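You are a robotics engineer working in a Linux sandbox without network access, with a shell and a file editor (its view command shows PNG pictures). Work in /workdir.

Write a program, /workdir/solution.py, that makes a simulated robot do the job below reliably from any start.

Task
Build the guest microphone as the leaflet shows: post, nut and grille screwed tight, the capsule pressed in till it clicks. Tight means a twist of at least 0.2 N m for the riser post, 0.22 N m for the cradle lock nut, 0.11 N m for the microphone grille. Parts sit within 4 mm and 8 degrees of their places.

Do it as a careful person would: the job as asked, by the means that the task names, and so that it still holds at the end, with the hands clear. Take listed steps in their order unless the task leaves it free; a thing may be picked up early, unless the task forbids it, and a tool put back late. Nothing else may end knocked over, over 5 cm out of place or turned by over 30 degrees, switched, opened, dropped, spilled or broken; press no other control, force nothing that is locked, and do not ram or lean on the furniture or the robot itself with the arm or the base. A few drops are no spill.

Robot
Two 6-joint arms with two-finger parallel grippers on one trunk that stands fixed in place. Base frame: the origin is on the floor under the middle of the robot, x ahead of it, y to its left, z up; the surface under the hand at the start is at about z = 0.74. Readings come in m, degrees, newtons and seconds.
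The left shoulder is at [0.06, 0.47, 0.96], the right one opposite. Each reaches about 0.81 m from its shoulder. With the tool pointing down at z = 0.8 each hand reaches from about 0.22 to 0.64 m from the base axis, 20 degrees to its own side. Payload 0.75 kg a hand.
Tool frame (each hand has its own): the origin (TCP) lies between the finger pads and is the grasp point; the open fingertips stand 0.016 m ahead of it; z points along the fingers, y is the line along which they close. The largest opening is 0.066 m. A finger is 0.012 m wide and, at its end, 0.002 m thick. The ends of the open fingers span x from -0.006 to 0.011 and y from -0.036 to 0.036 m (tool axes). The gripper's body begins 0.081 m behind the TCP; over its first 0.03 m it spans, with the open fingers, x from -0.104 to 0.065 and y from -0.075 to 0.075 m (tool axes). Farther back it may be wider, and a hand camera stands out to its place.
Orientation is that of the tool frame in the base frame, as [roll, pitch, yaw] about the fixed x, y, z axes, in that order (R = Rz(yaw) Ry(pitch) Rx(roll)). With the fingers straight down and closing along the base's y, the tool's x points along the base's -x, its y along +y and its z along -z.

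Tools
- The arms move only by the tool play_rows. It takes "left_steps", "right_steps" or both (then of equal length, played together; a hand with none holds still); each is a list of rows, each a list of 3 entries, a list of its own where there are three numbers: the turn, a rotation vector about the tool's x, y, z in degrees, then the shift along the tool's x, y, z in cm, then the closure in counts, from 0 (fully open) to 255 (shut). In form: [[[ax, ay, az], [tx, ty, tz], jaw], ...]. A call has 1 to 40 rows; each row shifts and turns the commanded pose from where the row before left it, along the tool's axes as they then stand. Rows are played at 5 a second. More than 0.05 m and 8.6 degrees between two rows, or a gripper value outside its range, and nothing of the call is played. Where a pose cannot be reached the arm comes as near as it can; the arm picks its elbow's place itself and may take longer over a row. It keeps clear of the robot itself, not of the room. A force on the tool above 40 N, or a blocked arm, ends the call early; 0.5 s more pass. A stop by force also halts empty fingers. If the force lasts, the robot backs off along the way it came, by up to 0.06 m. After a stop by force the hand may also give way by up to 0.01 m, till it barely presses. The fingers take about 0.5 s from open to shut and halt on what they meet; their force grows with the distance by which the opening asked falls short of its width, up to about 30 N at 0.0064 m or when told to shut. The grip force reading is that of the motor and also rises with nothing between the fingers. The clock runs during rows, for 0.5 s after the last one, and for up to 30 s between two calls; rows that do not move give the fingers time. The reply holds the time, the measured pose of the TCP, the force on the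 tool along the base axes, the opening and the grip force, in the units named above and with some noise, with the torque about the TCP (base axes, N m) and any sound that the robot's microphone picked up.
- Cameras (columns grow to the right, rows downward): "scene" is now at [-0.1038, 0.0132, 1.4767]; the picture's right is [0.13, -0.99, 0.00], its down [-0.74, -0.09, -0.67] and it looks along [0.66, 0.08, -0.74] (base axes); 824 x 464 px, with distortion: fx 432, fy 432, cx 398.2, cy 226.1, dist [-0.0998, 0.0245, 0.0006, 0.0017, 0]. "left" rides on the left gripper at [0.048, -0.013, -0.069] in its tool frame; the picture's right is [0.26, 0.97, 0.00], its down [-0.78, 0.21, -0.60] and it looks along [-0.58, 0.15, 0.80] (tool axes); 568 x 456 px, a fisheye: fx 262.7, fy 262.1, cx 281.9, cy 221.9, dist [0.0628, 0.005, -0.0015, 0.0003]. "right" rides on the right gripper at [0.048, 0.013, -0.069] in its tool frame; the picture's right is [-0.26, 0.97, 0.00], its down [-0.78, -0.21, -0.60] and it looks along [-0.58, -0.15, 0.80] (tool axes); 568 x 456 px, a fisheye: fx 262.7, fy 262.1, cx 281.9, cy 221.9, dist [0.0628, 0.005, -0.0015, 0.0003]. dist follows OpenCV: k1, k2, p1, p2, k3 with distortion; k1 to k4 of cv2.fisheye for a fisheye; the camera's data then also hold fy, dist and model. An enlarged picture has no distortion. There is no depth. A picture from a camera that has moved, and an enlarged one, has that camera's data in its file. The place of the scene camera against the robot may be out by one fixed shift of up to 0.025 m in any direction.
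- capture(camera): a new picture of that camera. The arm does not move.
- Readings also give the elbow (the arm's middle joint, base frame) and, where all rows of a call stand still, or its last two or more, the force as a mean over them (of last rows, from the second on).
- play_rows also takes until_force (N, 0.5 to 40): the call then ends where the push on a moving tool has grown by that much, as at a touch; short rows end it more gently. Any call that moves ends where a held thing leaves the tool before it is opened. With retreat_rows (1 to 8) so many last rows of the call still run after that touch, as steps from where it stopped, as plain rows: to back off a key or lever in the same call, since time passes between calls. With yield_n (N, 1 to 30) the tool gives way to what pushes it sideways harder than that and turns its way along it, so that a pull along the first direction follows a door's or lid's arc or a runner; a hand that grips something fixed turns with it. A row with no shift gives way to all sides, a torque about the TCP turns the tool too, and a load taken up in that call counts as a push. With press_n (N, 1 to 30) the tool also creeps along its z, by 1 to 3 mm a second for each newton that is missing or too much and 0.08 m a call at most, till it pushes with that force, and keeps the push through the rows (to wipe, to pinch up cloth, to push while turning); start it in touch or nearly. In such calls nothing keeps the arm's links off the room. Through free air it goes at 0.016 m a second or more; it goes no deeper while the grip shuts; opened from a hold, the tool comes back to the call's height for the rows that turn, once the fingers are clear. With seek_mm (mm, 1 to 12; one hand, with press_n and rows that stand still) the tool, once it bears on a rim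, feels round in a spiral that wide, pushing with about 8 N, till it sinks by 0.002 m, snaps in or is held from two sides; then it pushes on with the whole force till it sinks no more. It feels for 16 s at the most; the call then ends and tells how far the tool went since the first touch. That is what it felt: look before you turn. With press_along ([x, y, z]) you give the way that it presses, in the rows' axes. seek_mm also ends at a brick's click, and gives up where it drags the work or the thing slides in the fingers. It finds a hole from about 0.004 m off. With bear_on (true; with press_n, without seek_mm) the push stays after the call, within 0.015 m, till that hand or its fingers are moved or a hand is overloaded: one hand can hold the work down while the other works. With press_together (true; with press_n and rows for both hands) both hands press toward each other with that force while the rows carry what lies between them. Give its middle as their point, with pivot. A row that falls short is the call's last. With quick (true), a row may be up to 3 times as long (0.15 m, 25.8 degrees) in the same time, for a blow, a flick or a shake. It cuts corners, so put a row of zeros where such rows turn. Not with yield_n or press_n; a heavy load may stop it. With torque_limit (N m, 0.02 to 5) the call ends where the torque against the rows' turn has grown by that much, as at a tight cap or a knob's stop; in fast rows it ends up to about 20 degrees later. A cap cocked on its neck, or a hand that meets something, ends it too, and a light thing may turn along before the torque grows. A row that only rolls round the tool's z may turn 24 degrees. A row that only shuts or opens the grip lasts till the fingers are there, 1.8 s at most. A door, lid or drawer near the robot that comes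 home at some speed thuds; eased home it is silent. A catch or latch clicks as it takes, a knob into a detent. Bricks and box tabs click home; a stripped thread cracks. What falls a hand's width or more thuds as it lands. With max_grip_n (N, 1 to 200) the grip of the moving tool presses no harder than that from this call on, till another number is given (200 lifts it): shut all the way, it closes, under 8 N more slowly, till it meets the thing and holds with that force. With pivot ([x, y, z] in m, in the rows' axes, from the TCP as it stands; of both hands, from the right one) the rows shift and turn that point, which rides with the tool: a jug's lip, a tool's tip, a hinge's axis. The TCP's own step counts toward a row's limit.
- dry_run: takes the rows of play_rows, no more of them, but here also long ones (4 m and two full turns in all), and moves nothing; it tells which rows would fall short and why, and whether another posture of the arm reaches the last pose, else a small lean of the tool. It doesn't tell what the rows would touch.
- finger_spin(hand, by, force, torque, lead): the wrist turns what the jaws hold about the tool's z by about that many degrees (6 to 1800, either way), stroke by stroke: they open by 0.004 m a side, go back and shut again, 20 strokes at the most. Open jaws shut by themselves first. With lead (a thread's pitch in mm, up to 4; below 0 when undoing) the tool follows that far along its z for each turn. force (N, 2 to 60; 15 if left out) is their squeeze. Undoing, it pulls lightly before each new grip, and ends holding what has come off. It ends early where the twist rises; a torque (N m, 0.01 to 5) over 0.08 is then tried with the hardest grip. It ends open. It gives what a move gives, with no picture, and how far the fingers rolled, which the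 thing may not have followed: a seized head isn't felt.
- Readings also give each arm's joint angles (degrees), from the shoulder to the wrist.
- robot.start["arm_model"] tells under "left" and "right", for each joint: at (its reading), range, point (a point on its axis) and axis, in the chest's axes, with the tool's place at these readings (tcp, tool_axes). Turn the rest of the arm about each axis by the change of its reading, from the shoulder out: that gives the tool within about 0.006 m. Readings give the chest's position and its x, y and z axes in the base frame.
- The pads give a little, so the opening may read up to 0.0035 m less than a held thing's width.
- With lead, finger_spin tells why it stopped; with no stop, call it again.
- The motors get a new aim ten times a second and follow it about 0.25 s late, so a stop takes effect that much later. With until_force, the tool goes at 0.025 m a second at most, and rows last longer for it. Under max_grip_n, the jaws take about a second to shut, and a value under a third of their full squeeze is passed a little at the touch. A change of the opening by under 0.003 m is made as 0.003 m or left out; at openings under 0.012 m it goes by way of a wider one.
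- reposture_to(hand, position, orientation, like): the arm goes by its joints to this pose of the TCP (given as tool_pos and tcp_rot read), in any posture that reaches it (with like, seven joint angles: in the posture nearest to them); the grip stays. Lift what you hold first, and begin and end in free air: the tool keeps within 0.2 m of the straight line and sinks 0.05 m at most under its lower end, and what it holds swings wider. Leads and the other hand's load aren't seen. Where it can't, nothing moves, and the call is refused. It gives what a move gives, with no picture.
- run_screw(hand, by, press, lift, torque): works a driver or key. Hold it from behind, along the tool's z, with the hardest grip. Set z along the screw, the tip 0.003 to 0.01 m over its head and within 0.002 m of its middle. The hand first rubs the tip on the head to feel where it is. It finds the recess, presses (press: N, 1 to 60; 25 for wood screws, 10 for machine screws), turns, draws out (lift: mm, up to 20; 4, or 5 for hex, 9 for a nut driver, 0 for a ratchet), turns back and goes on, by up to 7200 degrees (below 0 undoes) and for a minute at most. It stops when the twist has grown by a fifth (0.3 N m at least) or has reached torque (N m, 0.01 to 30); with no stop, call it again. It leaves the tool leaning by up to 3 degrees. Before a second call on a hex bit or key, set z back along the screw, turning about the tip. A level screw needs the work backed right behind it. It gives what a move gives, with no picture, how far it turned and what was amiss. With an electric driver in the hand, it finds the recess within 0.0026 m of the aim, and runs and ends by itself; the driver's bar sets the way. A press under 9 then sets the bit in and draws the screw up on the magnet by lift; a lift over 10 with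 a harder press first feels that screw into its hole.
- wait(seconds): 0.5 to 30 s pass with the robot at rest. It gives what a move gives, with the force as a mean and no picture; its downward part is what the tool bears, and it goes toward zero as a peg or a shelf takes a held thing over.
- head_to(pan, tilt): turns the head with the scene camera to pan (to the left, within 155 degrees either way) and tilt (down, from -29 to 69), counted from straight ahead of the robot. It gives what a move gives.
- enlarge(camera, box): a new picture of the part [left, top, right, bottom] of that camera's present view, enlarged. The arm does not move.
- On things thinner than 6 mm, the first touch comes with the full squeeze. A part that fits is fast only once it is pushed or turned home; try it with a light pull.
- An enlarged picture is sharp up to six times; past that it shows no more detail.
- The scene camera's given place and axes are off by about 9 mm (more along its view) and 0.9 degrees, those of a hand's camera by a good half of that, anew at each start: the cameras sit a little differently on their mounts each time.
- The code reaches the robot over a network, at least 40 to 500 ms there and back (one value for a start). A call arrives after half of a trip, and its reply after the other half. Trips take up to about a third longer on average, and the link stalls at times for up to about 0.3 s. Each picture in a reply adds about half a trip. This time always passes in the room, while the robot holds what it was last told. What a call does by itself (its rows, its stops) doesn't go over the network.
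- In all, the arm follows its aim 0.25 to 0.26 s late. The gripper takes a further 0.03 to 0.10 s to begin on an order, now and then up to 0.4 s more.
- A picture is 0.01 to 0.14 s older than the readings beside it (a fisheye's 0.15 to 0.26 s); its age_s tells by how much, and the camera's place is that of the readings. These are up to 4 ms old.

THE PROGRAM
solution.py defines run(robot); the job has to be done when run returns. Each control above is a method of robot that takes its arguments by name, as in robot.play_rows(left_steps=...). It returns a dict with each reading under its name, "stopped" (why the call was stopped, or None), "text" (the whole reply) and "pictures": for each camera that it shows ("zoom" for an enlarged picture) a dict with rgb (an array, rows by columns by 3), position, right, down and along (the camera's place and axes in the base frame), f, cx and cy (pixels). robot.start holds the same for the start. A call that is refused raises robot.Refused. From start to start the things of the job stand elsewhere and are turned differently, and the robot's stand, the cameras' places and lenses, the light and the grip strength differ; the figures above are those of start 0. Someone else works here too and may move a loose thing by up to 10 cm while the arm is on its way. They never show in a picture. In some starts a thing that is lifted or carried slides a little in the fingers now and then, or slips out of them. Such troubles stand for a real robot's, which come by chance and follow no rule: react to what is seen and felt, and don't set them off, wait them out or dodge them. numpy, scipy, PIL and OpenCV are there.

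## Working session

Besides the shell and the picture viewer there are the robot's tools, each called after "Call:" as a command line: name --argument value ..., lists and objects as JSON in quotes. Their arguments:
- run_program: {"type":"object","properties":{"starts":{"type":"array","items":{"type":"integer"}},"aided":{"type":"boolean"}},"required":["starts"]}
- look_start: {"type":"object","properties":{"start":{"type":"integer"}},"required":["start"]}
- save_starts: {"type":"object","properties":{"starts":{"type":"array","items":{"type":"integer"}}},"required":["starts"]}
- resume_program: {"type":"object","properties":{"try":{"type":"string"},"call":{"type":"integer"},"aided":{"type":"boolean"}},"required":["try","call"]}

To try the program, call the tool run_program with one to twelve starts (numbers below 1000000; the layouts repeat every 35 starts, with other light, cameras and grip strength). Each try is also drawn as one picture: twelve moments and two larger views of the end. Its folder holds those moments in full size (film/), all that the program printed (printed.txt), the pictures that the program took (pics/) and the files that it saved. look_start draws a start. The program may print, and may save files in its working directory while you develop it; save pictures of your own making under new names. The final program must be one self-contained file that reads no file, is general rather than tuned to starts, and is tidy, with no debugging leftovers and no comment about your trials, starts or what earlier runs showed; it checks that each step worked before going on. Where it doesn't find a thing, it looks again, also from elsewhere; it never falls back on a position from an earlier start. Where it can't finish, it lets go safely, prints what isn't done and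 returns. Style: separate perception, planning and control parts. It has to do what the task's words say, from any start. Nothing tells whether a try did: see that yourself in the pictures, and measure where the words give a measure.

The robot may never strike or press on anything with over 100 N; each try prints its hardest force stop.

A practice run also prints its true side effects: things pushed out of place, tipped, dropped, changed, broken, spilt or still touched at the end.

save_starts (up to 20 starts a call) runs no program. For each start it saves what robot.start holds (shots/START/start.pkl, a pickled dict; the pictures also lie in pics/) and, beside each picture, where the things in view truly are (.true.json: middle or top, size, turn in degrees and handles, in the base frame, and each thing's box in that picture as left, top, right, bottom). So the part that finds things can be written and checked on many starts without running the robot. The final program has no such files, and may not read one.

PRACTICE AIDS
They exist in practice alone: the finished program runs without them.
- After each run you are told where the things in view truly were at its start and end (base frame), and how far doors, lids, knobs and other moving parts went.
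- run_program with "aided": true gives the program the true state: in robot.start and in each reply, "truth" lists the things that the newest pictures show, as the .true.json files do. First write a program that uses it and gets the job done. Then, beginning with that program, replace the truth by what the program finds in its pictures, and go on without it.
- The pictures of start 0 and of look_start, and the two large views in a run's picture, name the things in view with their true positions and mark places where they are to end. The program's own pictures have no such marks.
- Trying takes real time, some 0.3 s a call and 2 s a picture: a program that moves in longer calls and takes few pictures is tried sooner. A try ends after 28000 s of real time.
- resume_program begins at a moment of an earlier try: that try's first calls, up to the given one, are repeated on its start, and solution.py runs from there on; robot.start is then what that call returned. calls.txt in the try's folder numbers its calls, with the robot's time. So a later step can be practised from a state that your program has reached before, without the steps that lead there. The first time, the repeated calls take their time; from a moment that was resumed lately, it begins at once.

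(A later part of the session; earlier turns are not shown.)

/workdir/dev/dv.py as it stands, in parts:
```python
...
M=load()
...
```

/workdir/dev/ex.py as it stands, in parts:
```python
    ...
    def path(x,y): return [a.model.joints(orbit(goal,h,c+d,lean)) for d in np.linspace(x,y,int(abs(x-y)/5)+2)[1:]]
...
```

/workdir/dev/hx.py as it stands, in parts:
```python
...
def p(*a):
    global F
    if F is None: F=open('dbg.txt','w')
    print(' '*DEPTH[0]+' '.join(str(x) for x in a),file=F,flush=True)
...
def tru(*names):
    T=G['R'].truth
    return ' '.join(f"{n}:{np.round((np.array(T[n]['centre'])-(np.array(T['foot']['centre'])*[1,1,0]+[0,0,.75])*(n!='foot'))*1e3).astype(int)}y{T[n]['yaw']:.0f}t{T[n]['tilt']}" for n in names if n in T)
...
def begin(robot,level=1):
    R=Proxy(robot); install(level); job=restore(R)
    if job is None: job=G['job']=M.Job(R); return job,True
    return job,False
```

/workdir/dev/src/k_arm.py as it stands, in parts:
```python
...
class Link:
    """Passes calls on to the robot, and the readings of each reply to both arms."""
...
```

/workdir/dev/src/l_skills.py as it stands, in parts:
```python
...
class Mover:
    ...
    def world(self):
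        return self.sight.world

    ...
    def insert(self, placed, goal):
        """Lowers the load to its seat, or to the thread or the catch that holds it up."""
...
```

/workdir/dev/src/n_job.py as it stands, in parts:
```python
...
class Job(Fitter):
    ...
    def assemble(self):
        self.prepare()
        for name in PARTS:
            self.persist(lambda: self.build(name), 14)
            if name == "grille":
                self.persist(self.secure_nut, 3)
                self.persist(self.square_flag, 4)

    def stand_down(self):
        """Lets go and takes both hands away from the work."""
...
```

```bash
cd /workdir; cat dev/src/k_arm.py dev/src/i_grasps.py
```

```text
# =============================================================================
# Control: one arm
# =============================================================================

FIRM, TIGHT, SNUG, LIGHT = 34, 28, 14, 9


class Trouble(Exception):
    """A step has not worked."""


class Slip(Trouble):
    """What a hand held has left it."""


class Link:
    """Passes calls on to the robot, and the readings of each reply to both arms."""

    def __init__(self, robot):
        self.robot, self.sounds, self.time = robot, [], 0.0
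        self.arms = {hand: Arm(self, hand, robot.start) for hand in SIDES}

    def call(self, control, **arguments):
        try:
            reply = getattr(self.robot, control)(**arguments)
        except self.robot.Refused as refusal:
            raise Trouble(f"{control} was refused: {refusal}") from refusal
        self.sounds += [line for line in reply["text"].splitlines() if line.startswith("heard")]
        self.time = reply.get("time_s", self.time)
        for arm in self.arms.values():
            if arm.hand + "_tool_pos" in reply:
                arm.read(reply)
        return reply

    def heard(self, *sounds):
        return any(sound in line for sound in sounds for line in self.sounds)


class Arm:
    """Moves a hand to true poses, against the friction and the sag of its joints.

    A joint comes to rest short of its aim by a slowly changing bias, plus its
    play on the side that it last came from.
    """

    PLAY = np.array([0.08, 0.6, 0.18, 0.08, 0.1, 0.08])
    STIFFNESS = np.array([43, 280, 227, 10.4, 37, 10.4])
    MOST_BIAS = np.array([2, 2, 2, 8, 4, 8.0])
    REVERSAL = np.array([0.05, 0.12, 0.08, 0.2, 0.12, 0.2])

    def __init__(self, link, hand, start):
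        self.link, self.hand, self.model = link, hand, Calibration(hand)
        self.eye = Body(hand + " camera", None, np.eye(4))
        self.jaw, self.held, self.steadying, self.failures = 0, None, False, Counter()
        self.read(start)
        self.aim, self.bias, self.side = self.joints.copy(), np.zeros(6), np.zeros(6)

    def read(self, reply):
        rotation = Rotation.from_euler("xyz", reply[self.hand + "_tcp_rot"], degrees=True).as_matrix()
        self.tool = make_pose(reply[self.hand + "_tool_pos"], rotation)
        self.joints = tool_joints(self.hand, self.tool)
        self.gap, self.squeeze = reply[self.hand + "_finger_gap"], reply[self.hand + "_finger_force"]
        self.force, self.moment = np.array(reply[self.hand + "_ft_force"]), np.array(reply[self.hand + "_moment"])
        self.update()

    def update(self, keep_load=False):
        """Puts the camera where the calibration has it. The load goes along, or stays where it was seen."""
        load = self.held.pose if self.held and keep_load else None
        self.pose = self.model.pose(self.joints)
        self.eye.pose = self.pose @ self.model.camera
        if load is not None:
            self.held.pose = load

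    @property
    def in_hand(self):
        return self.model.camera @ self.held.offset

    def torque(self, point):
        """The clockwise torque that the hand exerts about the vertical through a point."""
        return (self.moment + np.cross(self.pose[:3, 3] - point, self.force))[2]

    def twist(self, point):
        """The same torque for a hand that comes from above, reckoned also from what the last joint bears."""
        return (self.torque(point) + self.moment @ self.pose[:3, 2] / min(self.pose[2, 2], -0.5)) / 2

    def play(self, aims, rest=1, **options):
        """Plays one row for each aim of the joints, then some rows at rest."""
        aims = [*aims, *[aims[-1] if len(aims) else self.aim] * rest]
        rows, last = [], self.aim
        for aim in aims:
            count = int(np.ceil(self.stride(last, aim) / 1.1 + 1e-6))
            for share in np.arange(count):
                before, after = (last + (aim - last) * (share + k) / count for k in (0, 1))
                step = inverse(tool_pose(self.hand, before)) @ tool_pose(self.hand, after)
                rows.append(([vec_of(step[:3, :3]).tolist(), (100 * step[:3, 3]).tolist(), self.jaw], after))
            last = aim
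        for first in range(0, len(rows), 40):
            steps, reached = zip(*rows[first:first + 40])
            reply = self.link.call("play_rows", **{self.hand + "_steps": list(steps)}, **options)
            self.aim = reached[-1]
            if reply["stopped"] or "out of reach" in reply["text"]:
                self.aim = self.joints.copy()
                if "left the tool" in reply["text"]:
                    if self.held:
                        raise Slip(f"the {self.drop().name} left the {self.hand} hand")
                    nearest = np.argmin([abs(aim - self.joints).sum() for aim in aims])
                    return self.play(aims[nearest + 1:] or aims[-1:], 0, **options)
                if reply["stopped"] or self.stride(self.joints, aims[-1]) > 0.5:
                    raise Trouble(f"the {self.hand} arm was stopped: {reply['stopped'] or 'out of reach'}")
                return

    def stride(self, before, after):
        """The size of a step of the joints, in rows at full speed."""
        twist = twist_between(tool_pose(self.hand, before), tool_pose(self.hand, after))
        return max(np.linalg.norm(twist[:3]) / 0.04, np.linalg.norm(twist[3:]) / 7.5, abs(after - before).max() / 12)

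    def follow(self, path, speed=1.0, learn=1.0, rest=1, push=0.0):
        """Goes along a path of joint angles, easing in and out.

        learn is the share of the miss at the end that is put down to bias. push
        is the force with which the fingertips bear down on what holds them up.
        """
        path = np.array([self.joints, *path])
        path = np.vstack([np.linspace(a, b, int(abs(b - a).max() / 5) + 2)[:-1] for a, b in zip(path, path[1:])]
                         + [path[-1]])
        along = np.cumsum([0] + [self.stride(a, b) + 1e-9 for a, b in zip(path, path[1:])])
        count = int(np.ceil(along[-1] / speed + 1))
        ramp = np.minimum(np.minimum(np.arange(count), np.arange(count)[::-1]) + 1, 2.5)
        marks = np.cumsum(ramp) / ramp.sum() * along[-1]
        aims, last = [], self.joints
        for joints in np.array([np.interp(marks, along, column) for column in path.T]).T:
            self.side = np.clip(self.side + (joints - last) / self.REVERSAL, -1, 1)
            lead = self.bias + self.PLAY * self.side + (push * self.give(joints) if push else 0)
            aims.append(np.clip(joints + lead, AIM_LOW, AIM_HIGH))
            last = joints
        self.play(aims, rest)
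        self.bias = np.clip(self.bias + learn * (path[-1] - self.joints), -self.MOST_BIAS, self.MOST_BIAS)

    def relax(self):
        """Takes any push off what the hand touches."""
        self.follow([self.joints], learn=0)

    def give(self, joints):
        """By how much the aims must lead some joint angles for each newton with which the fingertips bear down."""
        heights = np.array([apply(self.model.pose(joints + step), FINGERTIP)[2] for step in (0, *0.01 * np.eye(6))])
        levers = np.degrees((heights[0] - heights[1:]) / 0.01)
        return np.degrees(levers / self.STIFFNESS)

    def line(self, start, end):
        """The joint angles along a straight move of the hand."""
        twist = twist_between(start, end)
        count = int(max(np.linalg.norm(twist[:3]) / 0.01, np.linalg.norm(twist[3:]) / 3)) + 1
        return [self.model.joints(nudged(start, twist * (k + 1) / count)) for k in range(count)]

    def glide(self, pose, speed=0.4, **options):
        self.follow(self.line(self.pose, pose), speed, **options)

    def miss(self, pose, point=(0, 0, 0)):
        """How far a point of the hand lies off from where the pose has it: sideways, and in height."""
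        off = apply(self.pose, point) - apply(pose, point)
        return np.hypot(off[0], off[1]), off[2]

    def settle(self, pose, sideways=0.5 * MM, height=1.0 * MM, point=(0, 0, 0), tries=8):
        """Corrects the hand till it stands at the pose. Tells whether it does."""
        for _ in range(tries):
            off, above = self.miss(pose, point)
            if off < sideways and abs(above) < height:
                return True
            self.glide(pose, learn=0.6)
        return False

    def lower(self, pose, start, end, step, point):
        """Goes down in steps between two heights above a pose, till it is held up. Returns the height reached."""
        for height in np.linspace(start, end, int(np.ceil((start - end) / step - 0.01)) + 1)[1:]:
            self.glide(shifted(pose, height * UP), 0.3, learn=0)
            if self.miss(pose, point)[1] - height > 6 * MM:
                break
        return self.miss(pose, point)[1]

    def feel(self, pose, rim, point):
        """Circles ever wider on a rim with a light push, till the load sinks in. Returns the height reached."""
        middle = shifted(pose, (rim - 6 * MM) * UP)
        for radius in (1.2 * MM, 2.4 * MM, 3.6 * MM):
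            if self.miss(pose, point)[1] < rim - 3.5 * MM:
                break
            circle = [shifted(middle, rot_z(angle) @ [radius, 0, 0]) for angle in range(0, 361, 45)]
            self.follow([self.model.joints(each) for each in (*circle, middle)], 0.05, learn=0)
        return self.miss(pose, point)[1]

    def open(self, gap=FULL_GAP, rest=3):
        """Asks for an opening, and gives the fingers some rows of time."""
        self.jaw = int(np.clip(255 * (1 - gap / FULL_GAP), 0, 255))
        if rest:
            self.play([], rest, max_grip_n=200)

    def shut(self, force=FIRM):
        self.jaw = 255
        self.play([], 5, max_grip_n=force)

    @property
    def opening(self):
        """The widest that the fingers are or will be."""
        return max(self.gap, FULL_GAP * (1 - self.jaw / 255))

    def take(self, body):
        """Notes that a part is now between the fingers."""
        self.held = body
        body.ride(self.eye)

    def drop(self):
        body, self.held = self.held, None
        if body:
            body.ride(None)
        return body

    def bodies(self, joints=None):
        """The hand and the forearm, as they stand or at other joint angles."""
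        forearm, pose = self.model.links(self.joints if joints is None else joints)
        carrier = self.eye if joints is None else None
        pose = pose if carrier is None else self.eye.pose @ inverse(self.model.camera)
        return [*finger_bodies(pose, self.gap, carrier), Body("palm", PALMS[self.hand], pose, carrier),
                Body("forearm", FOREARM, forearm)]


# =============================================================================
# Planning: grasps and regrasps
# =============================================================================

HOVER = 0.035
LEANS = range(-160, 161, 5)


class Grasp:
    """One way to hold a part at a stand: the hand's pose in the part's frame, its opening and its cost."""

    def __init__(self, stand, arm, grip, lean, pose, opening, cost):
        self.stand, self.arm, self.grip, self.lean = stand, arm, grip, lean
        self.pose, self.opening, self.cost = pose, opening, cost

    def shun(self):
        """Makes grasps like this one dearer from now on."""
        self.arm.failures[self.stand.name, self.lean // 30] += 1


class Stand:
    """A pose of a part, which the hand comes down to from rise above, and the grasps that it allows."""

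    def __init__(self, rooms, name, pose, rise=HOVER, cost=0.0, final=False):
        self.rooms, self.name, self.pose, self.rise, self.cost, self.final = rooms, name, pose, rise, cost, final
        self.known = {}

    def grasp(self, hand, kind):
        """The cheapest grasp of a kind, or None."""
        if (hand, kind) not in self.known:
            self.known[hand, kind] = self.best_grasp(self.rooms[hand], *kind)
        return self.known[hand, kind]

    def best_grasp(self, room, grip, rank, lean, headings):
        if self.final and grip.makeshift:
            return None
        options, penalty = [], 0.15 * rank + 0.5 * grip.makeshift + 0.4 * room.arm.failures[self.name, lean // 30]
        for heading in headings:
            pose = grasp_pose(grip, rank, lean, heading)
            hand = self.pose @ pose
            if hand[2, 2] < -0.15 and abs(hand[2, 1]) < 0.4:
                stops = reachable(room.arm, hand, self.rise)
                if stops:
                    options.append((awkwardness(stops) + 6 * hand[2, 1] ** 2 + penalty, stops, pose))
        best = None
        for cost, stops, pose in sorted(options, key=lambda option: option[0]):
            if best and best.cost < cost + 0.35:
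                break
            for spare, extra in ((11 * MM, 0), (6 * MM, 1)):
                opening, clearance = min(grip.width + spare, FULL_GAP), 0.015
                for joints in stops:
                    if clearance > 2 * MM:
                        clearance = room.clearance(joints, opening, clearance)
                if clearance > 2 * MM:
                    total = cost + extra + 4 * MM / clearance
                    if not best or total < best.cost:
                        best = Grasp(self, room.arm, grip, lean, pose, opening, total)
                if clearance > 2 * MM or clearance < -3 * MM:
                    break
        return best


@cache
def grasp_pose(grip, rank, lean, heading):
    return leaning([grip.x, 0, grip.heights[rank]], heading, lean) @ make_pose(-GRIP_POINT)


def grasp_kinds(grips, symmetric):
    """The grasps of a part, grouped into those that its symmetry makes alike."""
    return [(grip, rank, lean, headings) for grip in grips for rank in range(len(grip.heights)) for lean in LEANS
            for headings in ([grip.headings] if symmetric else [(each,) for each in grip.headings])]


def reachable(arm, pose, rise):
    """The joint angles at a pose and above it, if the arm can come straight down to it."""
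    stops = []
    for share in (0, 1, 0.4):
        stops.append(arm.model.joints(shifted(pose, share * rise * UP)))
        if joint_margin(stops[-1]) < 2 or abs(stops[-1] - stops[0]).max() > 50:
            return None
    return stops


def free_spots(world, name, hand, count):
    """Places on the board with room about them, at an easy reach of a hand."""
    grid = twist_grid((0, 0.11, 0.015), (1, 0.35, 0.015))[:, :3] + world["board"].place
    cloud = np.vstack([apply(body.pose, body.shape.cloud[::3]) for body in world.others("board", name)])
    room = cKDTree(cloud[:, :2]).query(grid[:, :2])[0] - SHAPES[name].radius
    reach = np.linalg.norm((grid - shoulder(hand))[:, :2], axis=1)
    scores = np.where(room > 8 * MM, 1 + np.minimum(room, 0.05) / 0.05 - ((reach - 0.43) / 0.2) ** 2, 0)
    return grid[best_apart(scores, grid, 0.07, count)]


def side_stands(world, rooms, name):
    """Stands at which a part may be set down to take it anew."""
    stands = []
    for hand in SIDES:
        for spot in free_spots(world, name, hand, 2):
            for rest in resting_poses(name):
                upright, lying = rest[2, 2] > 0.99, abs(rest[2, 2]) < 0.5
                yaws = range(0, 360, 60) if lying or name == "cradle" else (0, 45) if name == "flag" else (0,)
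                for yaw in yaws if upright or lying else ():
                    pose = make_pose(spot, rot_z(azimuth(spot - shoulder(hand)) + yaw)) @ rest
                    stands.append(Stand({hand: rooms[hand]} if lying else rooms, name, pose, cost=2.0 + 0.5 * lying))
    return stands


def plan_move(start, goals, sides):
    """The first move of the cheapest way from a stand to one of the goals: the grasps at its two ends."""
    kinds, order = grasp_kinds(GRIPS[start.name], start.name != "cradle"), itertools.count()
    queue, done = [(0.0, next(order), 0.0, start, None, None)], set()
    while queue:
        _, _, spent, stand, target, first = heapq.heappop(queue)
        if target is None:
            if stand.final:
                return first
            if stand not in done:
                done.add(stand)
                for target in (*goals, *sides):
                    ahead = spent + target.cost + (1 if target.final else 2.5)
                    heapq.heappush(queue, (ahead, next(order), spent, stand, target, first))
        elif target not in done:
            move = cheapest_move(stand, target, kinds)
            if move:
                spent += move[0].cost + move[1].cost + target.cost
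                heapq.heappush(queue, (spent + 1.5 * (not target.final), next(order), spent, target, None, first or move))
    return None


def cheapest_move(source, target, kinds):
    """The cheapest grasp that two stands share, as it is at each."""
    lead = target if target.final else source
    best, least = None, np.inf
    options = [(lead.grasp(hand, kind), hand, kind) for hand in SIDES if hand in source.rooms and hand in target.rooms
               for kind in kinds]
    for grasp, hand, kind in sorted((option for option in options if option[0]), key=lambda option: option[0].cost):
        if grasp.cost + 0.7 > least:
            break
        move = source.grasp(hand, kind), target.grasp(hand, kind)
        if all(move) and move[0].cost + move[1].cost < least:
            best, least = move, move[0].cost + move[1].cost
    return best


def aligned(arm, hand, goal):
    """The hand pose near a planned one that brings what the arm holds to a goal."""
    part, name = hand @ arm.in_hand, arm.held.name
    rotation = rot_between(part[:3, 2], goal[:3, 2])
    if name in PERIODS:
        turn = wrap(azimuth(goal[:3, :3].T @ rotation @ part[:3, 0]), PERIODS[name])
        rotation = rot_vec(-turn * goal[:3, 2]) @ rotation
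    return shifted(turned(hand, rotation, part[:3, 3]), goal[:3, 3] - part[:3, 3])
```

```bash
cd /workdir; cat > solution.py <<'EOF'
import sys; sys.path.insert(0,'/workdir/dev')
from hx import *
def run(robot):
    job,fresh=begin(robot,1)
    M.PATIENCE=2900
    M.print=lambda *a:(p('>>',*a),print(*a))
    w0=time.time(); c0=M.Link.call
    class Cap(Exception): pass
    def call(L,*a,**k):
        if time.time()-w0>6600: raise Cap()
        return c0(L,*a,**k)
    M.Link.call=call
    if not fresh:
        job.prepare=lambda:job.link.call('wait',seconds=.5)
        b0=job.build; job.build=lambda n: n in job.world.built or b0(n)
    try:
        try: job.assemble()
        except Trouble as t: p('GIVE UP',t)
        job.stand_down()
    except Cap: p('WALL CAP')
    except Exception: p(traceback.format_exc()[-900:])
    p('END t',G['R'].last['time_s'],'cpu',round(time.process_time()),'wall',round(time.time()-w0),tru('foot',*PARTS))
EOF
cp solution.py dev/wrapper.py; cp -r dev/src dev/src_043; df -h /workdir | tail -1; free -g | head -2
```

```text
/dev/vda        252G  4.5G   77G   6% /
               total        used        free      shared  buff/cache   available
Mem:               3           0           3           0           0           3
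```

Call:
run_program --starts '[4,14,19,10,1,2,5,6,8,9,11,12]' --aided true

```text
start 4: the program ran to its end; ended at 2936 s after 1521 calls; force stops 1, the hardest at 41 N; side effects: gm screen is still touched; picture: runs/043_start4/film.png
truly, at the start (base frame, m): red damping washer middle [0.435, 0.22, 0.754], turned 161.0 degrees; grey shock cradle middle [0.335, 0.351, 0.759], turned -90.0 degrees; red cradle bush middle [0.553, 0.235, 0.762], turned 129.0 degrees; microphone barrel middle [0.528, -0.149, 0.809], turned 146.0 degrees; teal station flag middle [0.396, -0.151, 0.766], turned 117.0 degrees; yellow marker ring middle [0.311, -0.373, 0.753], turned -32.0 degrees; foam windscreen middle [0.334, 0.192, 0.776], turned 34.0 degrees; riser post middle [0.39, 0.274, 0.761], turned -77.0 degrees; cradle lock nut middle [0.408, 0.364, 0.756], turned -126.0 degrees; microphone capsule middle [0.487, -0.362, 0.761], turned 52.0 degrees; microphone grille middle [0.618, -0.259, 0.761], turned 81.0 degrees; beige parts board middle [0.415, 0.035, 0.76], turned -90.0 degrees; cast microphone foot middle [0.455, 0.035, 0.772], turned -90.0 degrees; microphone leaflet middle [0.741, 0.432, 0.873], turned -80.0 degrees
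truly, at the end (base frame, m): red damping washer middle [0.453, 0.036, 0.778], turned -23.0 degrees; grey shock cradle middle [0.452, 0.031, 0.848], turned -91.0 degrees; red cradle bush middle [0.453, -0.02, 0.853], turned 89.0 degrees; microphone barrel middle [0.452, -0.02, 0.87], turned -116.0 degrees; teal station flag middle [0.452, -0.02, 0.889], turned 90.0 degrees; yellow marker ring middle [0.453, -0.019, 0.91], turned 148.0 degrees; foam windscreen middle [0.21, 0.13, 0.768], turned -45.0 degrees; riser post middle [0.452, 0.036, 0.823], turned 97.0 degrees; cradle lock nut middle [0.452, 0.036, 0.856], turned -50.0 degrees; microphone grille middle [0.452, -0.02, 0.943], turned 162.0 degrees
Trying again: the left arm was stopped: stopped in row 3 (left hand): the force on the tool passed its limit at 41 N (the readings are from after the stop); the commanded pose is now the measured one.
Trying again: the windscreen left the left hand.
Trying again: the windscreen is not where it was thought to be.
Trying again: the windscreen is not where it was thought to be.
Trying again: the windscreen is not where it was thought to be.
Trying again: the windscreen is not seen in the hand.
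Trying again: the windscreen is not where it was thought to be.
Trying again: the windscreen is not where it was thought to be.
Trying again: the windscreen is not where it was thought to be.
Trying again: the windscreen is not where it was thought to be.
Trying again: the windscreen is not where it was thought to be.

start 14: the program ran to its end; ended at 1971 s after 1115 calls; force stops 0; side effects: none; picture: runs/043_start14/film.png
truly, at the start (base frame, m): red damping washer middle [0.503, 0.383, 0.754], turned 164.0 degrees; grey shock cradle middle [0.435, 0.351, 0.759], turned -90.0 degrees; red cradle bush middle [0.59, 0.402, 0.762], turned -75.0 degrees; microphone barrel middle [0.569, -0.133, 0.809], turned 98.0 degrees; teal station flag middle [0.361, 0.03, 0.766], turned 18.0 degrees; yellow marker ring middle [0.394, -0.373, 0.753], turned 68.0 degrees; foam windscreen middle [0.554, 0.197, 0.776], turned -154.0 degrees; riser post middle [0.543, 0.275, 0.761], turned -32.0 degrees; cradle lock nut middle [0.642, 0.345, 0.756], turned 80.0 degrees; microphone capsule middle [0.617, -0.442, 0.752], turned -88.0 degrees; microphone grille middle [0.415, -0.21, 0.774], turned 7.0 degrees; beige parts board middle [0.515, 0.035, 0.76], turned -90.0 degrees; cast microphone foot middle [0.555, 0.035, 0.772], turned -90.0 degrees
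truly, at the end (base frame, m): red damping washer middle [0.553, 0.037, 0.778], turned 77.0 degrees; grey shock cradle middle [0.552, 0.032, 0.848], turned -87.0 degrees; red cradle bush middle [0.555, -0.02, 0.853], turned 180.0 degrees; microphone barrel middle [0.555, -0.019, 0.87], turned 168.0 degrees; teal station flag middle [0.555, -0.018, 0.889], turned -88.0 degrees; yellow marker ring middle [0.555, -0.018, 0.91], turned -128.0 degrees; foam windscreen middle [0.555, -0.02, 0.956], turned -99.0 degrees; riser post middle [0.552, 0.036, 0.823], turned 31.0 degrees; cradle lock nut middle [0.552, 0.036, 0.856], turned 41.0 degrees; microphone grille middle [0.555, -0.019, 0.943], turned -54.0 degrees
Trying again: the post is not where it was thought to be.
Trying again: the post is not where it was thought to be.

start 19: the program ran to its end; ended at 2166 s after 1216 calls; force stops 0; side effects: none; picture: runs/043_start19/film.png
truly, at the start (base frame, m): red damping washer middle [0.542, 0.152, 0.754], turned 140.0 degrees; grey shock cradle middle [0.385, 0.301, 0.759], turned -90.0 degrees; red cradle bush middle [0.591, 0.286, 0.762], turned 28.0 degrees; microphone barrel middle [0.314, -0.253, 0.809], turned 119.0 degrees; teal station flag middle [0.452, -0.162, 0.766], turned -152.0 degrees; yellow marker ring middle [0.35, 0.003, 0.755], turned 132.0 degrees; foam windscreen middle [0.472, 0.257, 0.776], turned 8.0 degrees; riser post middle [0.409, 0.155, 0.761], turned 50.0 degrees; cradle lock nut middle [0.498, 0.336, 0.756], turned -164.0 degrees; microphone capsule middle [0.648, -0.163, 0.754], turned -23.0 degrees; microphone grille middle [0.67, -0.262, 0.76], turned 76.0 degrees; beige parts board middle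 [0.465, -0.015, 0.76], turned -90.0 degrees; cast microphone foot middle [0.505, -0.015, 0.772], turned -90.0 degrees
truly, at the end (base frame, m): red damping washer middle [0.506, -0.014, 0.778], turned 133.0 degrees; grey shock cradle middle [0.506, -0.017, 0.848], turned -88.0 degrees; red cradle bush middle [0.509, -0.068, 0.853], turned 25.0 degrees; microphone barrel middle [0.509, -0.068, 0.87], turned 70.0 degrees; teal station flag middle [0.509, -0.067, 0.889], turned 92.0 degrees; yellow marker ring middle [0.509, -0.067, 0.91], turned 75.0 degrees; foam windscreen middle [0.507, -0.069, 0.956], turned 5.0 degrees; riser post middle [0.506, -0.013, 0.823], turned 80.0 degrees; cradle lock nut middle [0.506, -0.013, 0.856], turned 137.0 degrees; microphone grille middle [0.509, -0.068, 0.943], turned -115.0 degrees
Trying again: the ring left the right hand.

start 10: the program ran to its end; ended at 2965 s after 1309 calls; force stops 0; side effects: none; picture: runs/043_start10/film.png
truly, at the start (base frame, m): red damping washer middle [0.539, 0.311, 0.754], turned 29.0 degrees; grey shock cradle middle [0.377, 0.248, 0.759], turned 105.0 degrees; red cradle bush middle [0.477, 0.352, 0.762], turned -13.0 degrees; microphone barrel middle [0.446, -0.193, 0.809], turned -1.0 degrees; teal station flag middle [0.343, -0.117, 0.766], turned 95.0 degrees; yellow marker ring middle [0.412, -0.299, 0.755], turned -107.0 degrees; foam windscreen middle [0.469, 0.123, 0.776], turned 68.0 degrees; riser post middle [0.625, 0.261, 0.761], turned 6.0 degrees; cradle lock nut middle [0.475, 0.243, 0.756], turned -74.0 degrees; microphone capsule middle [0.347, -0.237, 0.761], turned 118.0 degrees; microphone grille middle [0.607, -0.216, 0.774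], turned 47.0 degrees; beige parts board middle [0.465, -0.015, 0.76], turned -90.0 degrees; cast microphone foot middle [0.505, -0.015, 0.772], turned -90.0 degrees
truly, at the end (base frame, m): red damping washer middle [0.497, -0.016, 0.778], turned -110.0 degrees; grey shock cradle middle [0.496, -0.02, 0.848], turned -89.0 degrees; red cradle bush middle [0.497, -0.07, 0.853], turned -31.0 degrees; microphone barrel middle [0.497, -0.07, 0.87], turned -85.0 degrees; teal station flag middle [0.498, -0.07, 0.889], turned 85.0 degrees; yellow marker ring middle [0.497, -0.07, 0.91], turned -30.0 degrees; foam windscreen middle [0.469, 0.124, 0.776], turned 68.0 degrees; riser post middle [0.496, -0.016, 0.823], turned 124.0 degrees; cradle lock nut middle [0.496, -0.016, 0.856], turned -90.0 degrees; microphone grille middle [0.497, -0.07, 0.943], turned 92.0 degrees

start 1: the program ran to its end; ended at 2347 s after 1308 calls; force stops 1, the hardest at 42 N; side effects: none; picture: runs/043_start1/film.png
truly, at the start (base frame, m): red damping washer middle [0.437, 0.155, 0.754], turned -72.0 degrees; grey shock cradle middle [0.385, 0.301, 0.759], turned -90.0 degrees; red cradle bush middle [0.575, 0.292, 0.762], turned -12.0 degrees; microphone barrel middle [0.505, -0.136, 0.809], turned -90.0 degrees; teal station flag middle [0.351, -0.199, 0.766], turned 57.0 degrees; yellow marker ring middle [0.358, -0.409, 0.755], turned -116.0 degrees; foam windscreen middle [0.644, 0.12, 0.772], turned -108.0 degrees; riser post middle [0.573, 0.202, 0.761], turned -12.0 degrees; cradle lock nut middle [0.453, 0.212, 0.756], turned -151.0 degrees; microphone capsule middle [0.396, -0.055, 0.762], turned -3.0 degrees; microphone grille middle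 [0.481, -0.363, 0.774], turned -2.0 degrees; beige parts board middle [0.465, -0.015, 0.76], turned -90.0 degrees; cast microphone foot middle [0.505, -0.015, 0.772], turned -90.0 degrees
truly, at the end (base frame, m): red damping washer middle [0.504, -0.014, 0.778], turned -46.0 degrees; grey shock cradle middle [0.504, -0.017, 0.848], turned -86.0 degrees; red cradle bush middle [0.508, -0.069, 0.853], turned -112.0 degrees; microphone barrel middle [0.509, -0.069, 0.87], turned -172.0 degrees; teal station flag middle [0.509, -0.068, 0.889], turned -87.0 degrees; yellow marker ring middle [0.509, -0.069, 0.91], turned 65.0 degrees; foam windscreen middle [0.51, -0.068, 0.956], turned -128.0 degrees; riser post middle [0.505, -0.013, 0.823], turned 76.0 degrees; cradle lock nut middle [0.505, -0.013, 0.856], turned 86.0 degrees; microphone grille middle [0.509, -0.069, 0.943], turned 23.0 degrees
Trying again: the washer left the left hand.
Trying again: the left arm was stopped: stopped in row 3 (left hand): the force on the tool passed its limit at 42 N (the readings are from after the stop); the commanded pose is now the measured one.

start 2: the program ran to its end; ended at 1881 s after 998 calls; force stops 0; side effects: none; picture: runs/043_start2/film.png
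truly, at the start (base frame, m): red damping washer middle [0.386, 0.233, 0.754], turned 65.0 degrees; grey shock cradle middle [0.405, 0.351, 0.759], turned -70.0 degrees; red cradle bush middle [0.509, 0.328, 0.762], turned 77.0 degrees; microphone barrel middle [0.474, -0.32, 0.809], turned -165.0 degrees; teal station flag middle [0.398, -0.353, 0.766], turned -2.0 degrees; yellow marker ring middle [0.298, -0.179, 0.755], turned 128.0 degrees; foam windscreen middle [0.551, 0.188, 0.776], turned -144.0 degrees; riser post middle [0.345, 0.172, 0.761], turned 168.0 degrees; cradle lock nut middle [0.419, 0.179, 0.756], turned 39.0 degrees; microphone capsule middle [0.399, -0.189, 0.761], turned 87.0 degrees; microphone grille middle [0.489, -0.093, 0.774], turned -148.0 degrees; beige parts board middle [0.415, 0.035, 0.76], turned -90.0 degrees; cast microphone foot middle [0.455, 0.035, 0.772], turned -90.0 degrees
truly, at the end (base frame, m): red damping washer middle [0.453, 0.037, 0.778], turned -92.0 degrees; grey shock cradle middle [0.453, 0.033, 0.848], turned -91.0 degrees; red cradle bush middle [0.452, -0.018, 0.853], turned 146.0 degrees; microphone barrel middle [0.453, -0.017, 0.87], turned 125.0 degrees; teal station flag middle [0.453, -0.017, 0.889], turned 179.0 degrees; yellow marker ring middle [0.453, -0.017, 0.91], turned 47.0 degrees; foam windscreen middle [0.454, -0.017, 0.956], turned 115.0 degrees; riser post middle [0.453, 0.038, 0.823], turned 26.0 degrees; cradle lock nut middle [0.453, 0.038, 0.856], turned 131.0 degrees; microphone grille middle [0.453, -0.017, 0.943], turned -155.0 degrees; teal t-shirt middle [0.619, -0.534, 0.776], its own corners (two of the hem, then the upper outer ends) [[0.695, -0.537, 0.741], [0.612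, -0.563, 0.741], [0.592, -0.445, 0.75], [0.674, -0.6, 0.741]], the middle of its top edge [0.536, -0.476, 0.742], 17% lying open

start 5: the program ran to its end; ended at 2225 s after 1153 calls; force stops 0; side effects: none; picture: runs/043_start5/film.png
truly, at the start (base frame, m): red damping washer middle [0.474, 0.14, 0.754], turned 118.0 degrees; grey shock cradle middle [0.409, 0.353, 0.759], turned -154.0 degrees; red cradle bush middle [0.45, 0.241, 0.762], turned -71.0 degrees; microphone barrel middle [0.622, 0.064, 0.809], turned -145.0 degrees; teal station flag middle [0.316, -0.311, 0.766], turned 103.0 degrees; yellow marker ring middle [0.497, -0.419, 0.754], turned -98.0 degrees; foam windscreen middle [0.6, 0.149, 0.776], turned -86.0 degrees; riser post middle [0.376, 0.164, 0.761], turned 49.0 degrees; cradle lock nut middle [0.617, 0.322, 0.756], turned -111.0 degrees; microphone capsule middle [0.396, -0.193, 0.761], turned -102.0 degrees; microphone grille middle [0.475, -0.325, 0.774], turned -170.0 degrees; beige parts board middle [0.465, -0.015, 0.76], turned -90.0 degrees; cast microphone foot middle [0.505, -0.015, 0.772], turned -90.0 degrees
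truly, at the end (base frame, m): red damping washer middle [0.505, -0.012, 0.778], turned 117.0 degrees; grey shock cradle middle [0.505, -0.017, 0.848], turned -93.0 degrees; red cradle bush middle [0.503, -0.068, 0.853], turned 177.0 degrees; microphone barrel middle [0.503, -0.067, 0.87], turned -177.0 degrees; teal station flag middle [0.503, -0.067, 0.889], turned 177.0 degrees; yellow marker ring middle [0.502, -0.067, 0.91], turned 70.0 degrees; foam windscreen middle [0.502, -0.067, 0.957], turned -117.0 degrees; riser post middle [0.504, -0.013, 0.823], turned 97.0 degrees; cradle lock nut middle [0.504, -0.013, 0.856], turned 127.0 degrees; microphone grille middle [0.503, -0.067, 0.943], turned -161.0 degrees

start 6: the program ran to its end; ended at 2538 s after 1419 calls; force stops 0; side effects: none; picture: runs/043_start6/film.png
truly, at the start (base frame, m): red damping washer middle [0.592, 0.199, 0.754], turned 70.0 degrees; grey shock cradle middle [0.366, 0.266, 0.759], turned 93.0 degrees; red cradle bush middle [0.566, 0.284, 0.762], turned -174.0 degrees; microphone barrel middle [0.558, -0.301, 0.809], turned -113.0 degrees; teal station flag middle [0.3, -0.032, 0.765], turned -165.0 degrees; yellow marker ring middle [0.394, -0.004, 0.755], turned 98.0 degrees; foam windscreen middle [0.496, 0.131, 0.776], turned -105.0 degrees; riser post middle [0.45, 0.282, 0.761], turned -81.0 degrees; cradle lock nut middle [0.448, 0.212, 0.756], turned 39.0 degrees; microphone capsule middle [0.377, -0.094, 0.762], turned 39.0 degrees; microphone grille middle [0.619, -0.276, 0.774], turned -3.0 degrees; beige parts board middle [0.465, -0.015, 0.76], turned -90.0 degrees; cast microphone foot middle [0.505, -0.015, 0.772], turned -90.0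 degrees
truly, at the end (base frame, m): red damping washer middle [0.497, -0.012, 0.778], turned -25.0 degrees; grey shock cradle middle [0.498, -0.015, 0.848], turned -89.0 degrees; red cradle bush middle [0.499, -0.066, 0.853], turned 88.0 degrees; microphone barrel middle [0.5, -0.066, 0.87], turned -92.0 degrees; teal station flag middle [0.5, -0.066, 0.889], turned 0.0 degrees; yellow marker ring middle [0.5, -0.066, 0.91], turned 78.0 degrees; foam windscreen middle [0.501, -0.066, 0.956], turned 177.0 degrees; riser post middle [0.498, -0.011, 0.823], turned 98.0 degrees; cradle lock nut middle [0.498, -0.011, 0.856], turned 51.0 degrees; microphone grille middle [0.5, -0.066, 0.943], turned -58.0 degrees
Trying again: the grille does not stand straight on its thread.
Trying again: the windscreen left the left hand.

start 8: the program ran to its end; ended at 2335 s after 1268 calls; force stops 0; side effects: none; picture: runs/043_start8/film.png
truly, at the start (base frame, m): red damping washer middle [0.613, 0.199, 0.754], turned -71.0 degrees; grey shock cradle middle [0.385, 0.301, 0.759], turned -90.0 degrees; red cradle bush middle [0.487, 0.126, 0.762], turned 103.0 degrees; microphone barrel middle [0.515, -0.147, 0.809], turned -122.0 degrees; teal station flag middle [0.327, -0.086, 0.766], turned -118.0 degrees; yellow marker ring middle [0.616, -0.176, 0.755], turned 56.0 degrees; foam windscreen middle [0.487, 0.272, 0.776], turned 119.0 degrees; riser post middle [0.39, 0.18, 0.761], turned 157.0 degrees; cradle lock nut middle [0.561, 0.339, 0.756], turned 88.0 degrees; microphone capsule middle [0.453, -0.151, 0.761], turned 152.0 degrees; microphone grille middle [0.315, -0.245, 0.774], turned -22.0 degrees; beige parts board middle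 [0.465, -0.015, 0.76], turned -90.0 degrees; cast microphone foot middle [0.505, -0.015, 0.772], turned -90.0 degrees; microphone leaflet middle [0.79, 0.383, 0.873], turned -94.0 degrees
truly, at the end (base frame, m): red damping washer middle [0.499, -0.016, 0.778], turned -106.0 degrees; grey shock cradle middle [0.5, -0.02, 0.848], turned -94.0 degrees; red cradle bush middle [0.495, -0.072, 0.853], turned 23.0 degrees; microphone barrel middle [0.495, -0.071, 0.87], turned -178.0 degrees; teal station flag middle [0.494, -0.071, 0.889], turned -95.0 degrees; yellow marker ring middle [0.494, -0.071, 0.91], turned 45.0 degrees; foam windscreen middle [0.495, -0.071, 0.956], turned 111.0 degrees; riser post middle [0.499, -0.016, 0.823], turned 140.0 degrees; cradle lock nut middle [0.499, -0.016, 0.856], turned 38.0 degrees; microphone grille middle [0.495, -0.071, 0.943], turned -138.0 degrees

start 9: the program ran to its end; ended at 2904 s after 1475 calls; force stops 0; side effects: none; picture: runs/043_start9/film.png
truly, at the start (base frame, m): red damping washer middle [0.486, 0.234, 0.754], turned 88.0 degrees; grey shock cradle middle [0.436, 0.35, 0.759], turned 101.0 degrees; red cradle bush middle [0.601, 0.273, 0.762], turned -170.0 degrees; microphone barrel middle [0.583, -0.29, 0.809], turned -16.0 degrees; teal station flag middle [0.495, 0.155, 0.766], turned -74.0 degrees; yellow marker ring middle [0.325, 0.065, 0.755], turned -88.0 degrees; foam windscreen middle [0.556, 0.4, 0.776], turned 65.0 degrees; riser post middle [0.389, 0.22, 0.761], turned -138.0 degrees; cradle lock nut middle [0.615, 0.329, 0.756], turned 8.0 degrees; microphone capsule middle [0.412, -0.187, 0.761], turned -62.0 degrees; microphone grille middle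 [0.35, -0.196, 0.774], turned -21.0 degrees; beige parts board middle [0.465, 0.035, 0.76], turned -90.0 degrees; cast microphone foot middle [0.505, 0.035, 0.772], turned -90.0 degrees
truly, at the end (base frame, m): red damping washer middle [0.499, 0.033, 0.778], turned -24.0 degrees; grey shock cradle middle [0.498, 0.03, 0.848], turned -92.0 degrees; red cradle bush middle [0.496, -0.022, 0.853], turned 83.0 degrees; microphone barrel middle [0.496, -0.021, 0.87], turned 74.0 degrees; teal station flag middle [0.497, -0.022, 0.889], turned -91.0 degrees; yellow marker ring middle [0.496, -0.021, 0.91], turned 11.0 degrees; foam windscreen middle [0.496, -0.022, 0.956], turned -39.0 degrees; riser post middle [0.498, 0.033, 0.823], turned 83.0 degrees; cradle lock nut middle [0.498, 0.033, 0.856], turned -45.0 degrees; microphone grille middle [0.496, -0.021, 0.943], turned -129.0 degrees
Trying again: the cradle does not stay the right way round.
Trying again: the windscreen is not seen in the hand.

start 11: the program ran to its end; ended at 1937 s after 961 calls; force stops 0; side effects: none; picture: runs/043_start11/film.png
truly, at the start (base frame, m): red damping washer middle [0.355, 0.24, 0.754], turned -157.0 degrees; grey shock cradle middle [0.335, 0.351, 0.759], turned -90.0 degrees; red cradle bush middle [0.473, 0.312, 0.762], turned -26.0 degrees; microphone barrel middle [0.476, -0.115, 0.809], turned 12.0 degrees; teal station flag middle [0.305, -0.134, 0.766], turned -157.0 degrees; yellow marker ring middle [0.547, -0.301, 0.755], turned -145.0 degrees; foam windscreen middle [0.455, 0.191, 0.776], turned -92.0 degrees; riser post middle [0.434, 0.384, 0.761], turned 124.0 degrees; cradle lock nut middle [0.544, 0.267, 0.756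], turned -30.0 degrees; microphone capsule middle [0.62, -0.038, 0.752], turned -142.0 degrees; microphone grille middle [0.4, -0.302, 0.774], turned 118.0 degrees; beige parts board middle [0.415, 0.035, 0.76], turned -90.0 degrees; cast microphone foot middle [0.455, 0.035, 0.772], turned -90.0 degrees
truly, at the end (base frame, m): red damping washer middle [0.451, 0.038, 0.778], turned -4.0 degrees; grey shock cradle middle [0.45, 0.034, 0.848], turned -92.0 degrees; red cradle bush middle [0.449, -0.018, 0.853], turned 35.0 degrees; microphone barrel middle [0.45, -0.018, 0.87], turned 11.0 degrees; teal station flag middle [0.45, -0.017, 0.889], turned -2.0 degrees; yellow marker ring middle [0.45, -0.017, 0.91], turned -135.0 degrees; foam windscreen middle [0.455, 0.191, 0.776], turned -92.0 degrees; riser post middle [0.45, 0.038, 0.823], turned 121.0 degrees; cradle lock nut middle [0.45, 0.038, 0.856], turned 16.0 degrees; microphone capsule middle [0.62, -0.038, 0.752], turned -142.0 degrees; microphone grille middle [0.4, -0.302, 0.774], turned 118.0 degrees; teal t-shirt middle [0.619, -0.534, 0.776], its own corners (two of the hem, then the upper outer ends) [[0.695, -0.537, 0.741], [0.612, -0.563, 0.741], [0.591, -0.445, 0.75], [0.674, -0.6, 0.741]], the middle of its top edge [0.536, -0.476, 0.742], 17% lying open
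Trying again: no grasp of the capsule is free.
Trying again: no grasp of the capsule is free.
Trying again: no grasp of the capsule is free.
Trying again: no grasp of the capsule is free.
Trying again: no grasp of the capsule is free.
Trying again: no grasp of the capsule is free.
Trying again: no grasp of the capsule is free.
Trying again: no grasp of the capsule is free.
Trying again: no grasp of the capsule is free.
Trying again: no grasp of the capsule is free.
Trying again: no grasp of the capsule is free.
Trying again: no grasp of the capsule is free.
Trying again: no grasp of the capsule is free.
Trying again: no grasp of the capsule is free.

start 12: the program ran to its end; ended at 2214 s after 1199 calls; force stops 1, the hardest at 44 N; side effects: none; picture: runs/043_start12/film.png
truly, at the start (base frame, m): red damping washer middle [0.506, 0.346, 0.754], turned -55.0 degrees; grey shock cradle middle [0.413, 0.235, 0.759], turned -127.0 degrees; red cradle bush middle [0.591, 0.398, 0.762], turned -104.0 degrees; microphone barrel middle [0.542, -0.335, 0.809], turned -170.0 degrees; teal station flag middle [0.637, -0.324, 0.766], turned 172.0 degrees; yellow marker ring middle [0.475, -0.154, 0.755], turned -74.0 degrees; foam windscreen middle [0.654, 0.182, 0.776], turned -52.0 degrees; riser post middle [0.508, 0.286, 0.761], turned -114.0 degrees; cradle lock nut middle [0.674, 0.327, 0.756], turned -98.0 degrees; microphone capsule middle [0.33, -0.156, 0.752], turned 180.0 degrees; microphone grille middle [0.465, -0.347, 0.774], turned 73.0 degrees; beige parts board middle [0.515, 0.035, 0.76], turned -90.0 degrees; cast microphone foot middle [0.555, 0.035, 0.772], turned -90.0 degrees
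truly, at the end (base frame, m): red damping washer middle [0.552, 0.038, 0.778], turned 12.0 degrees; grey shock cradle middle [0.553, 0.035, 0.848], turned -91.0 degrees; red cradle bush middle [0.55, -0.017, 0.853], turned -64.0 degrees; microphone barrel middle [0.55, -0.017, 0.87], turned -114.0 degrees; teal station flag middle [0.549, -0.016, 0.889], turned 179.0 degrees; yellow marker ring middle [0.55, -0.016, 0.91], turned -69.0 degrees; foam windscreen middle [0.549, -0.018, 0.956], turned -10.0 degrees; riser post middle [0.553, 0.038, 0.823], turned 89.0 degrees; cradle lock nut middle [0.553, 0.038, 0.856], turned -152.0 degrees; microphone grille middle [0.55, -0.017, 0.943], turned 25.0 degrees
Trying again: the bush is not where it was thought to be.
Trying again: the right arm was stopped: stopped in row 2 (right hand): the force on the tool passed its limit at 44 N (the readings are from after the stop); the commanded pose is now the measured one.
```

```bash
cd /workdir; for s in 4 14 19 10 1 2 5 6 8 9 11 12; do echo "== $s: $(grep END runs/043_start$s/dbg.txt | cut -c1-600)"; grep -E "^ *(>>|GIVE|WALL|Traceback)" runs/043_start$s/dbg.txt | cut -c1-100 | uniq -c| head -20; done
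```

```text
== 4: END t 2935.9 cpu 429 wall 4929 foot:[452  36 772]y-92t0 washer:[ 1  0 28]y-23t0 post:[ 0  0 73]y97t0 cradle:[ 0 -5 98]y-91t0 nut:[  0   0 106]y-50t0 bush:[  1 -56 103]y89t0 barrel:[  0 -56 120]y-116t0 flag:[  0 -56 139]y90t0 ring:[  1 -55 160]y148t0 capsule:[  0 -56 185]y-102t0 grille:[  0 -56 193]y162t0 windscreen:[-242   94   18]y-45t81
      1 >> Trying again: the left arm was stopped: stopped in row 3 (left hand): the force on the tool passe
      1 >> Trying again: the windscreen left the left hand.
      3 >> Trying again: the windscreen is not where it was thought to be.
      1 >> Trying again: the windscreen is not seen in the hand.
      5 >> Trying again: the windscreen is not where it was thought to be.
      1 GIVE UP the job takes too long
== 14: END t 1970.7 cpu 162 wall 3590 foot:[552  36 772]y-93t0 washer:[ 1  1 28]y77t0 post:[ 0  0 73]y31t0 cradle:[ 0 -4 98]y-87t0 nut:[  0   0 106]y41t0 bush:[  3 -56 103]y180t0 barrel:[  3 -55 120]y168t0 flag:[  3 -54 139]y-88t0 ring:[  3 -54 160]y-128t0 capsule:[  3 -55 185]y-71t0 grille:[  3 -55 193]y-54t0 windscreen:[  3 -56 206]y-99t0
      2 >> Trying again: the post is not where it was thought to be.
== 19: END t 2166.0 cpu 169 wall 4018 foot:[506 -13 772]y-92t0 washer:[ 0 -1 28]y133t0 post:[ 0  0 73]y80t0 cradle:[ 0 -4 98]y-88t0 nut:[  0   0 106]y137t0 bush:[  3 -55 103]y25t0 barrel:[  3 -55 120]y70t0 flag:[  3 -54 139]y92t0 ring:[  3 -54 160]y75t180 capsule:[  3 -55 185]y111t0 grille:[  3 -55 193]y-115t0 windscreen:[  1 -56 206]y5t1
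      1 >> Trying again: the ring left the right hand.
== 10: END t 2964.3 cpu 273 wall 5399 foot:[496 -16 772]y-98t0 washer:[ 1  0 28]y-110t0 post:[ 0  0 73]y124t0 cradle:[ 0 -4 98]y-89t0 nut:[  0   0 106]y-90t0 bush:[  1 -54 103]y-31t0 barrel:[  1 -54 120]y-85t0 flag:[  2 -54 139]y85t0 ring:[  1 -54 160]y-30t0 capsule:[  1 -54 185]y-118t0 grille:[  1 -54 193]y92t0 windscreen:[-27 140  26]y68t0
      1 GIVE UP the job takes too long
== 1: END t 2347.1 cpu 261 wall 4398 foot:[505 -13 772]y-91t0 washer:[-1 -1 28]y-46t180 post:[ 0  0 73]y76t0 cradle:[-1 -4 98]y-86t0 nut:[  0   0 106]y86t0 bush:[  3 -56 103]y-112t0 barrel:[  4 -56 120]y-172t0 flag:[  4 -55 139]y-87t0 ring:[  4 -56 160]y65t0 capsule:[  4 -56 185]y164t0 grille:[  4 -56 193]y23t0 windscreen:[  5 -55 206]y-128t0
      1 >> Trying again: the washer left the left hand.
      1 >> Trying again: the left arm was stopped: stopped in row 3 (left hand): the force on the tool passe
== 2: END t 1881.3 cpu 191 wall 3544 foot:[453  38 772]y-92t0 washer:[ 0 -1 28]y-92t0 post:[ 0  0 73]y26t0 cradle:[ 0 -5 98]y-91t0 nut:[  0   0 106]y131t0 bush:[ -1 -56 103]y146t0 barrel:[  0 -55 120]y125t0 flag:[  0 -55 139]y179t0 ring:[  0 -55 160]y47t0 capsule:[  0 -55 185]y174t0 grille:[  0 -55 193]y-155t0 windscreen:[  1 -55 206]y115t0
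== 5: END t 2224.7 cpu 150 wall 4131 foot:[505 -13 772]y-92t0 washer:[ 0  1 28]y117t0 post:[-1  0 73]y97t0 cradle:[ 0 -4 98]y-93t0 nut:[ -1   0 106]y127t0 bush:[ -2 -55 103]y177t0 barrel:[ -2 -54 120]y-177t0 flag:[ -2 -54 139]y177t0 ring:[ -3 -54 160]y70t0 capsule:[ -2 -54 185]y-103t0 grille:[ -2 -54 193]y-161t0 windscreen:[ -3 -54 207]y-117t4
== 6: END t 2538.2 cpu 169 wall 4551 foot:[498 -11 772]y-95t0 washer:[-1 -1 28]y-25t0 post:[ 0  0 73]y98t0 cradle:[ 0 -4 98]y-89t0 nut:[  0   0 106]y51t0 bush:[  1 -55 103]y88t0 barrel:[  2 -55 120]y-92t0 flag:[  2 -55 139]y0t0 ring:[  2 -55 160]y78t0 capsule:[  2 -55 185]y-179t0 grille:[  2 -55 193]y-58t0 windscreen:[  3 -55 206]y177t0
      1 >> Trying again: the grille does not stand straight on its thread.
      1 >> Trying again: the windscreen left the left hand.
== 8: END t 2334.7 cpu 261 wall 4505 foot:[499 -16 772]y-95t0 washer:[ 0  0 28]y-106t0 post:[ 0  0 73]y140t0 cradle:[ 1 -4 98]y-94t0 nut:[  0   0 106]y38t0 bush:[ -4 -56 103]y23t0 barrel:[ -4 -55 120]y-178t0 flag:[ -5 -55 139]y-95t0 ring:[ -5 -55 160]y45t0 capsule:[ -4 -55 185]y157t0 grille:[ -4 -55 193]y-138t0 windscreen:[ -4 -55 206]y111t0
== 9: END t 2904.4 cpu 480 wall 5146 foot:[498  33 772]y-96t0 washer:[ 1  0 28]y-24t0 post:[ 0  0 73]y83t0 cradle:[ 0 -3 98]y-92t0 nut:[  0   0 106]y-45t0 bush:[ -2 -55 103]y83t0 barrel:[ -2 -54 120]y74t0 flag:[ -1 -55 139]y-91t0 ring:[ -2 -54 160]y11t0 capsule:[ -2 -54 185]y-178t0 grille:[ -2 -54 193]y-129t0 windscreen:[ -2 -55 206]y-39t0
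      1 >> Trying again: the cradle does not stay the right way round.
      1 >> Trying again: the windscreen is not seen in the hand.
== 11: END t 1936.8 cpu 235 wall 3077 foot:[450  38 772]y-92t0 washer:[ 1  0 28]y-4t0 post:[ 0  0 73]y121t0 cradle:[ 0 -4 98]y-92t0 nut:[  0   0 106]y16t0 bush:[ -1 -56 103]y35t0 barrel:[  0 -56 120]y11t0 flag:[  0 -55 139]y-2t0 ring:[  0 -55 160]y-135t0 capsule:[170 -76   2]y-142t90 grille:[ -50 -340   24]y118t0 windscreen:[  5 153  26]y-92t0
     14 >> Trying again: no grasp of the capsule is free.
      1 GIVE UP no grasp of the capsule is free
== 12: END t 2214.0 cpu 145 wall 4023 foot:[553  38 772]y-91t0 washer:[-1  0 28]y12t0 post:[ 0  0 73]y89t0 cradle:[ 0 -3 98]y-91t0 nut:[  0   0 106]y-152t0 bush:[ -3 -55 103]y-64t0 barrel:[ -3 -55 120]y-114t0 flag:[ -4 -54 139]y179t0 ring:[ -3 -54 160]y-69t0 capsule:[ -3 -55 185]y153t0 grille:[ -3 -55 193]y25t0 windscreen:[ -4 -56 206]y-10t1
      1 >> Trying again: the bush is not where it was thought to be.
      1 >> Trying again: the right arm was stopped: stopped in row 2 (right hand): the force on the tool pas
```

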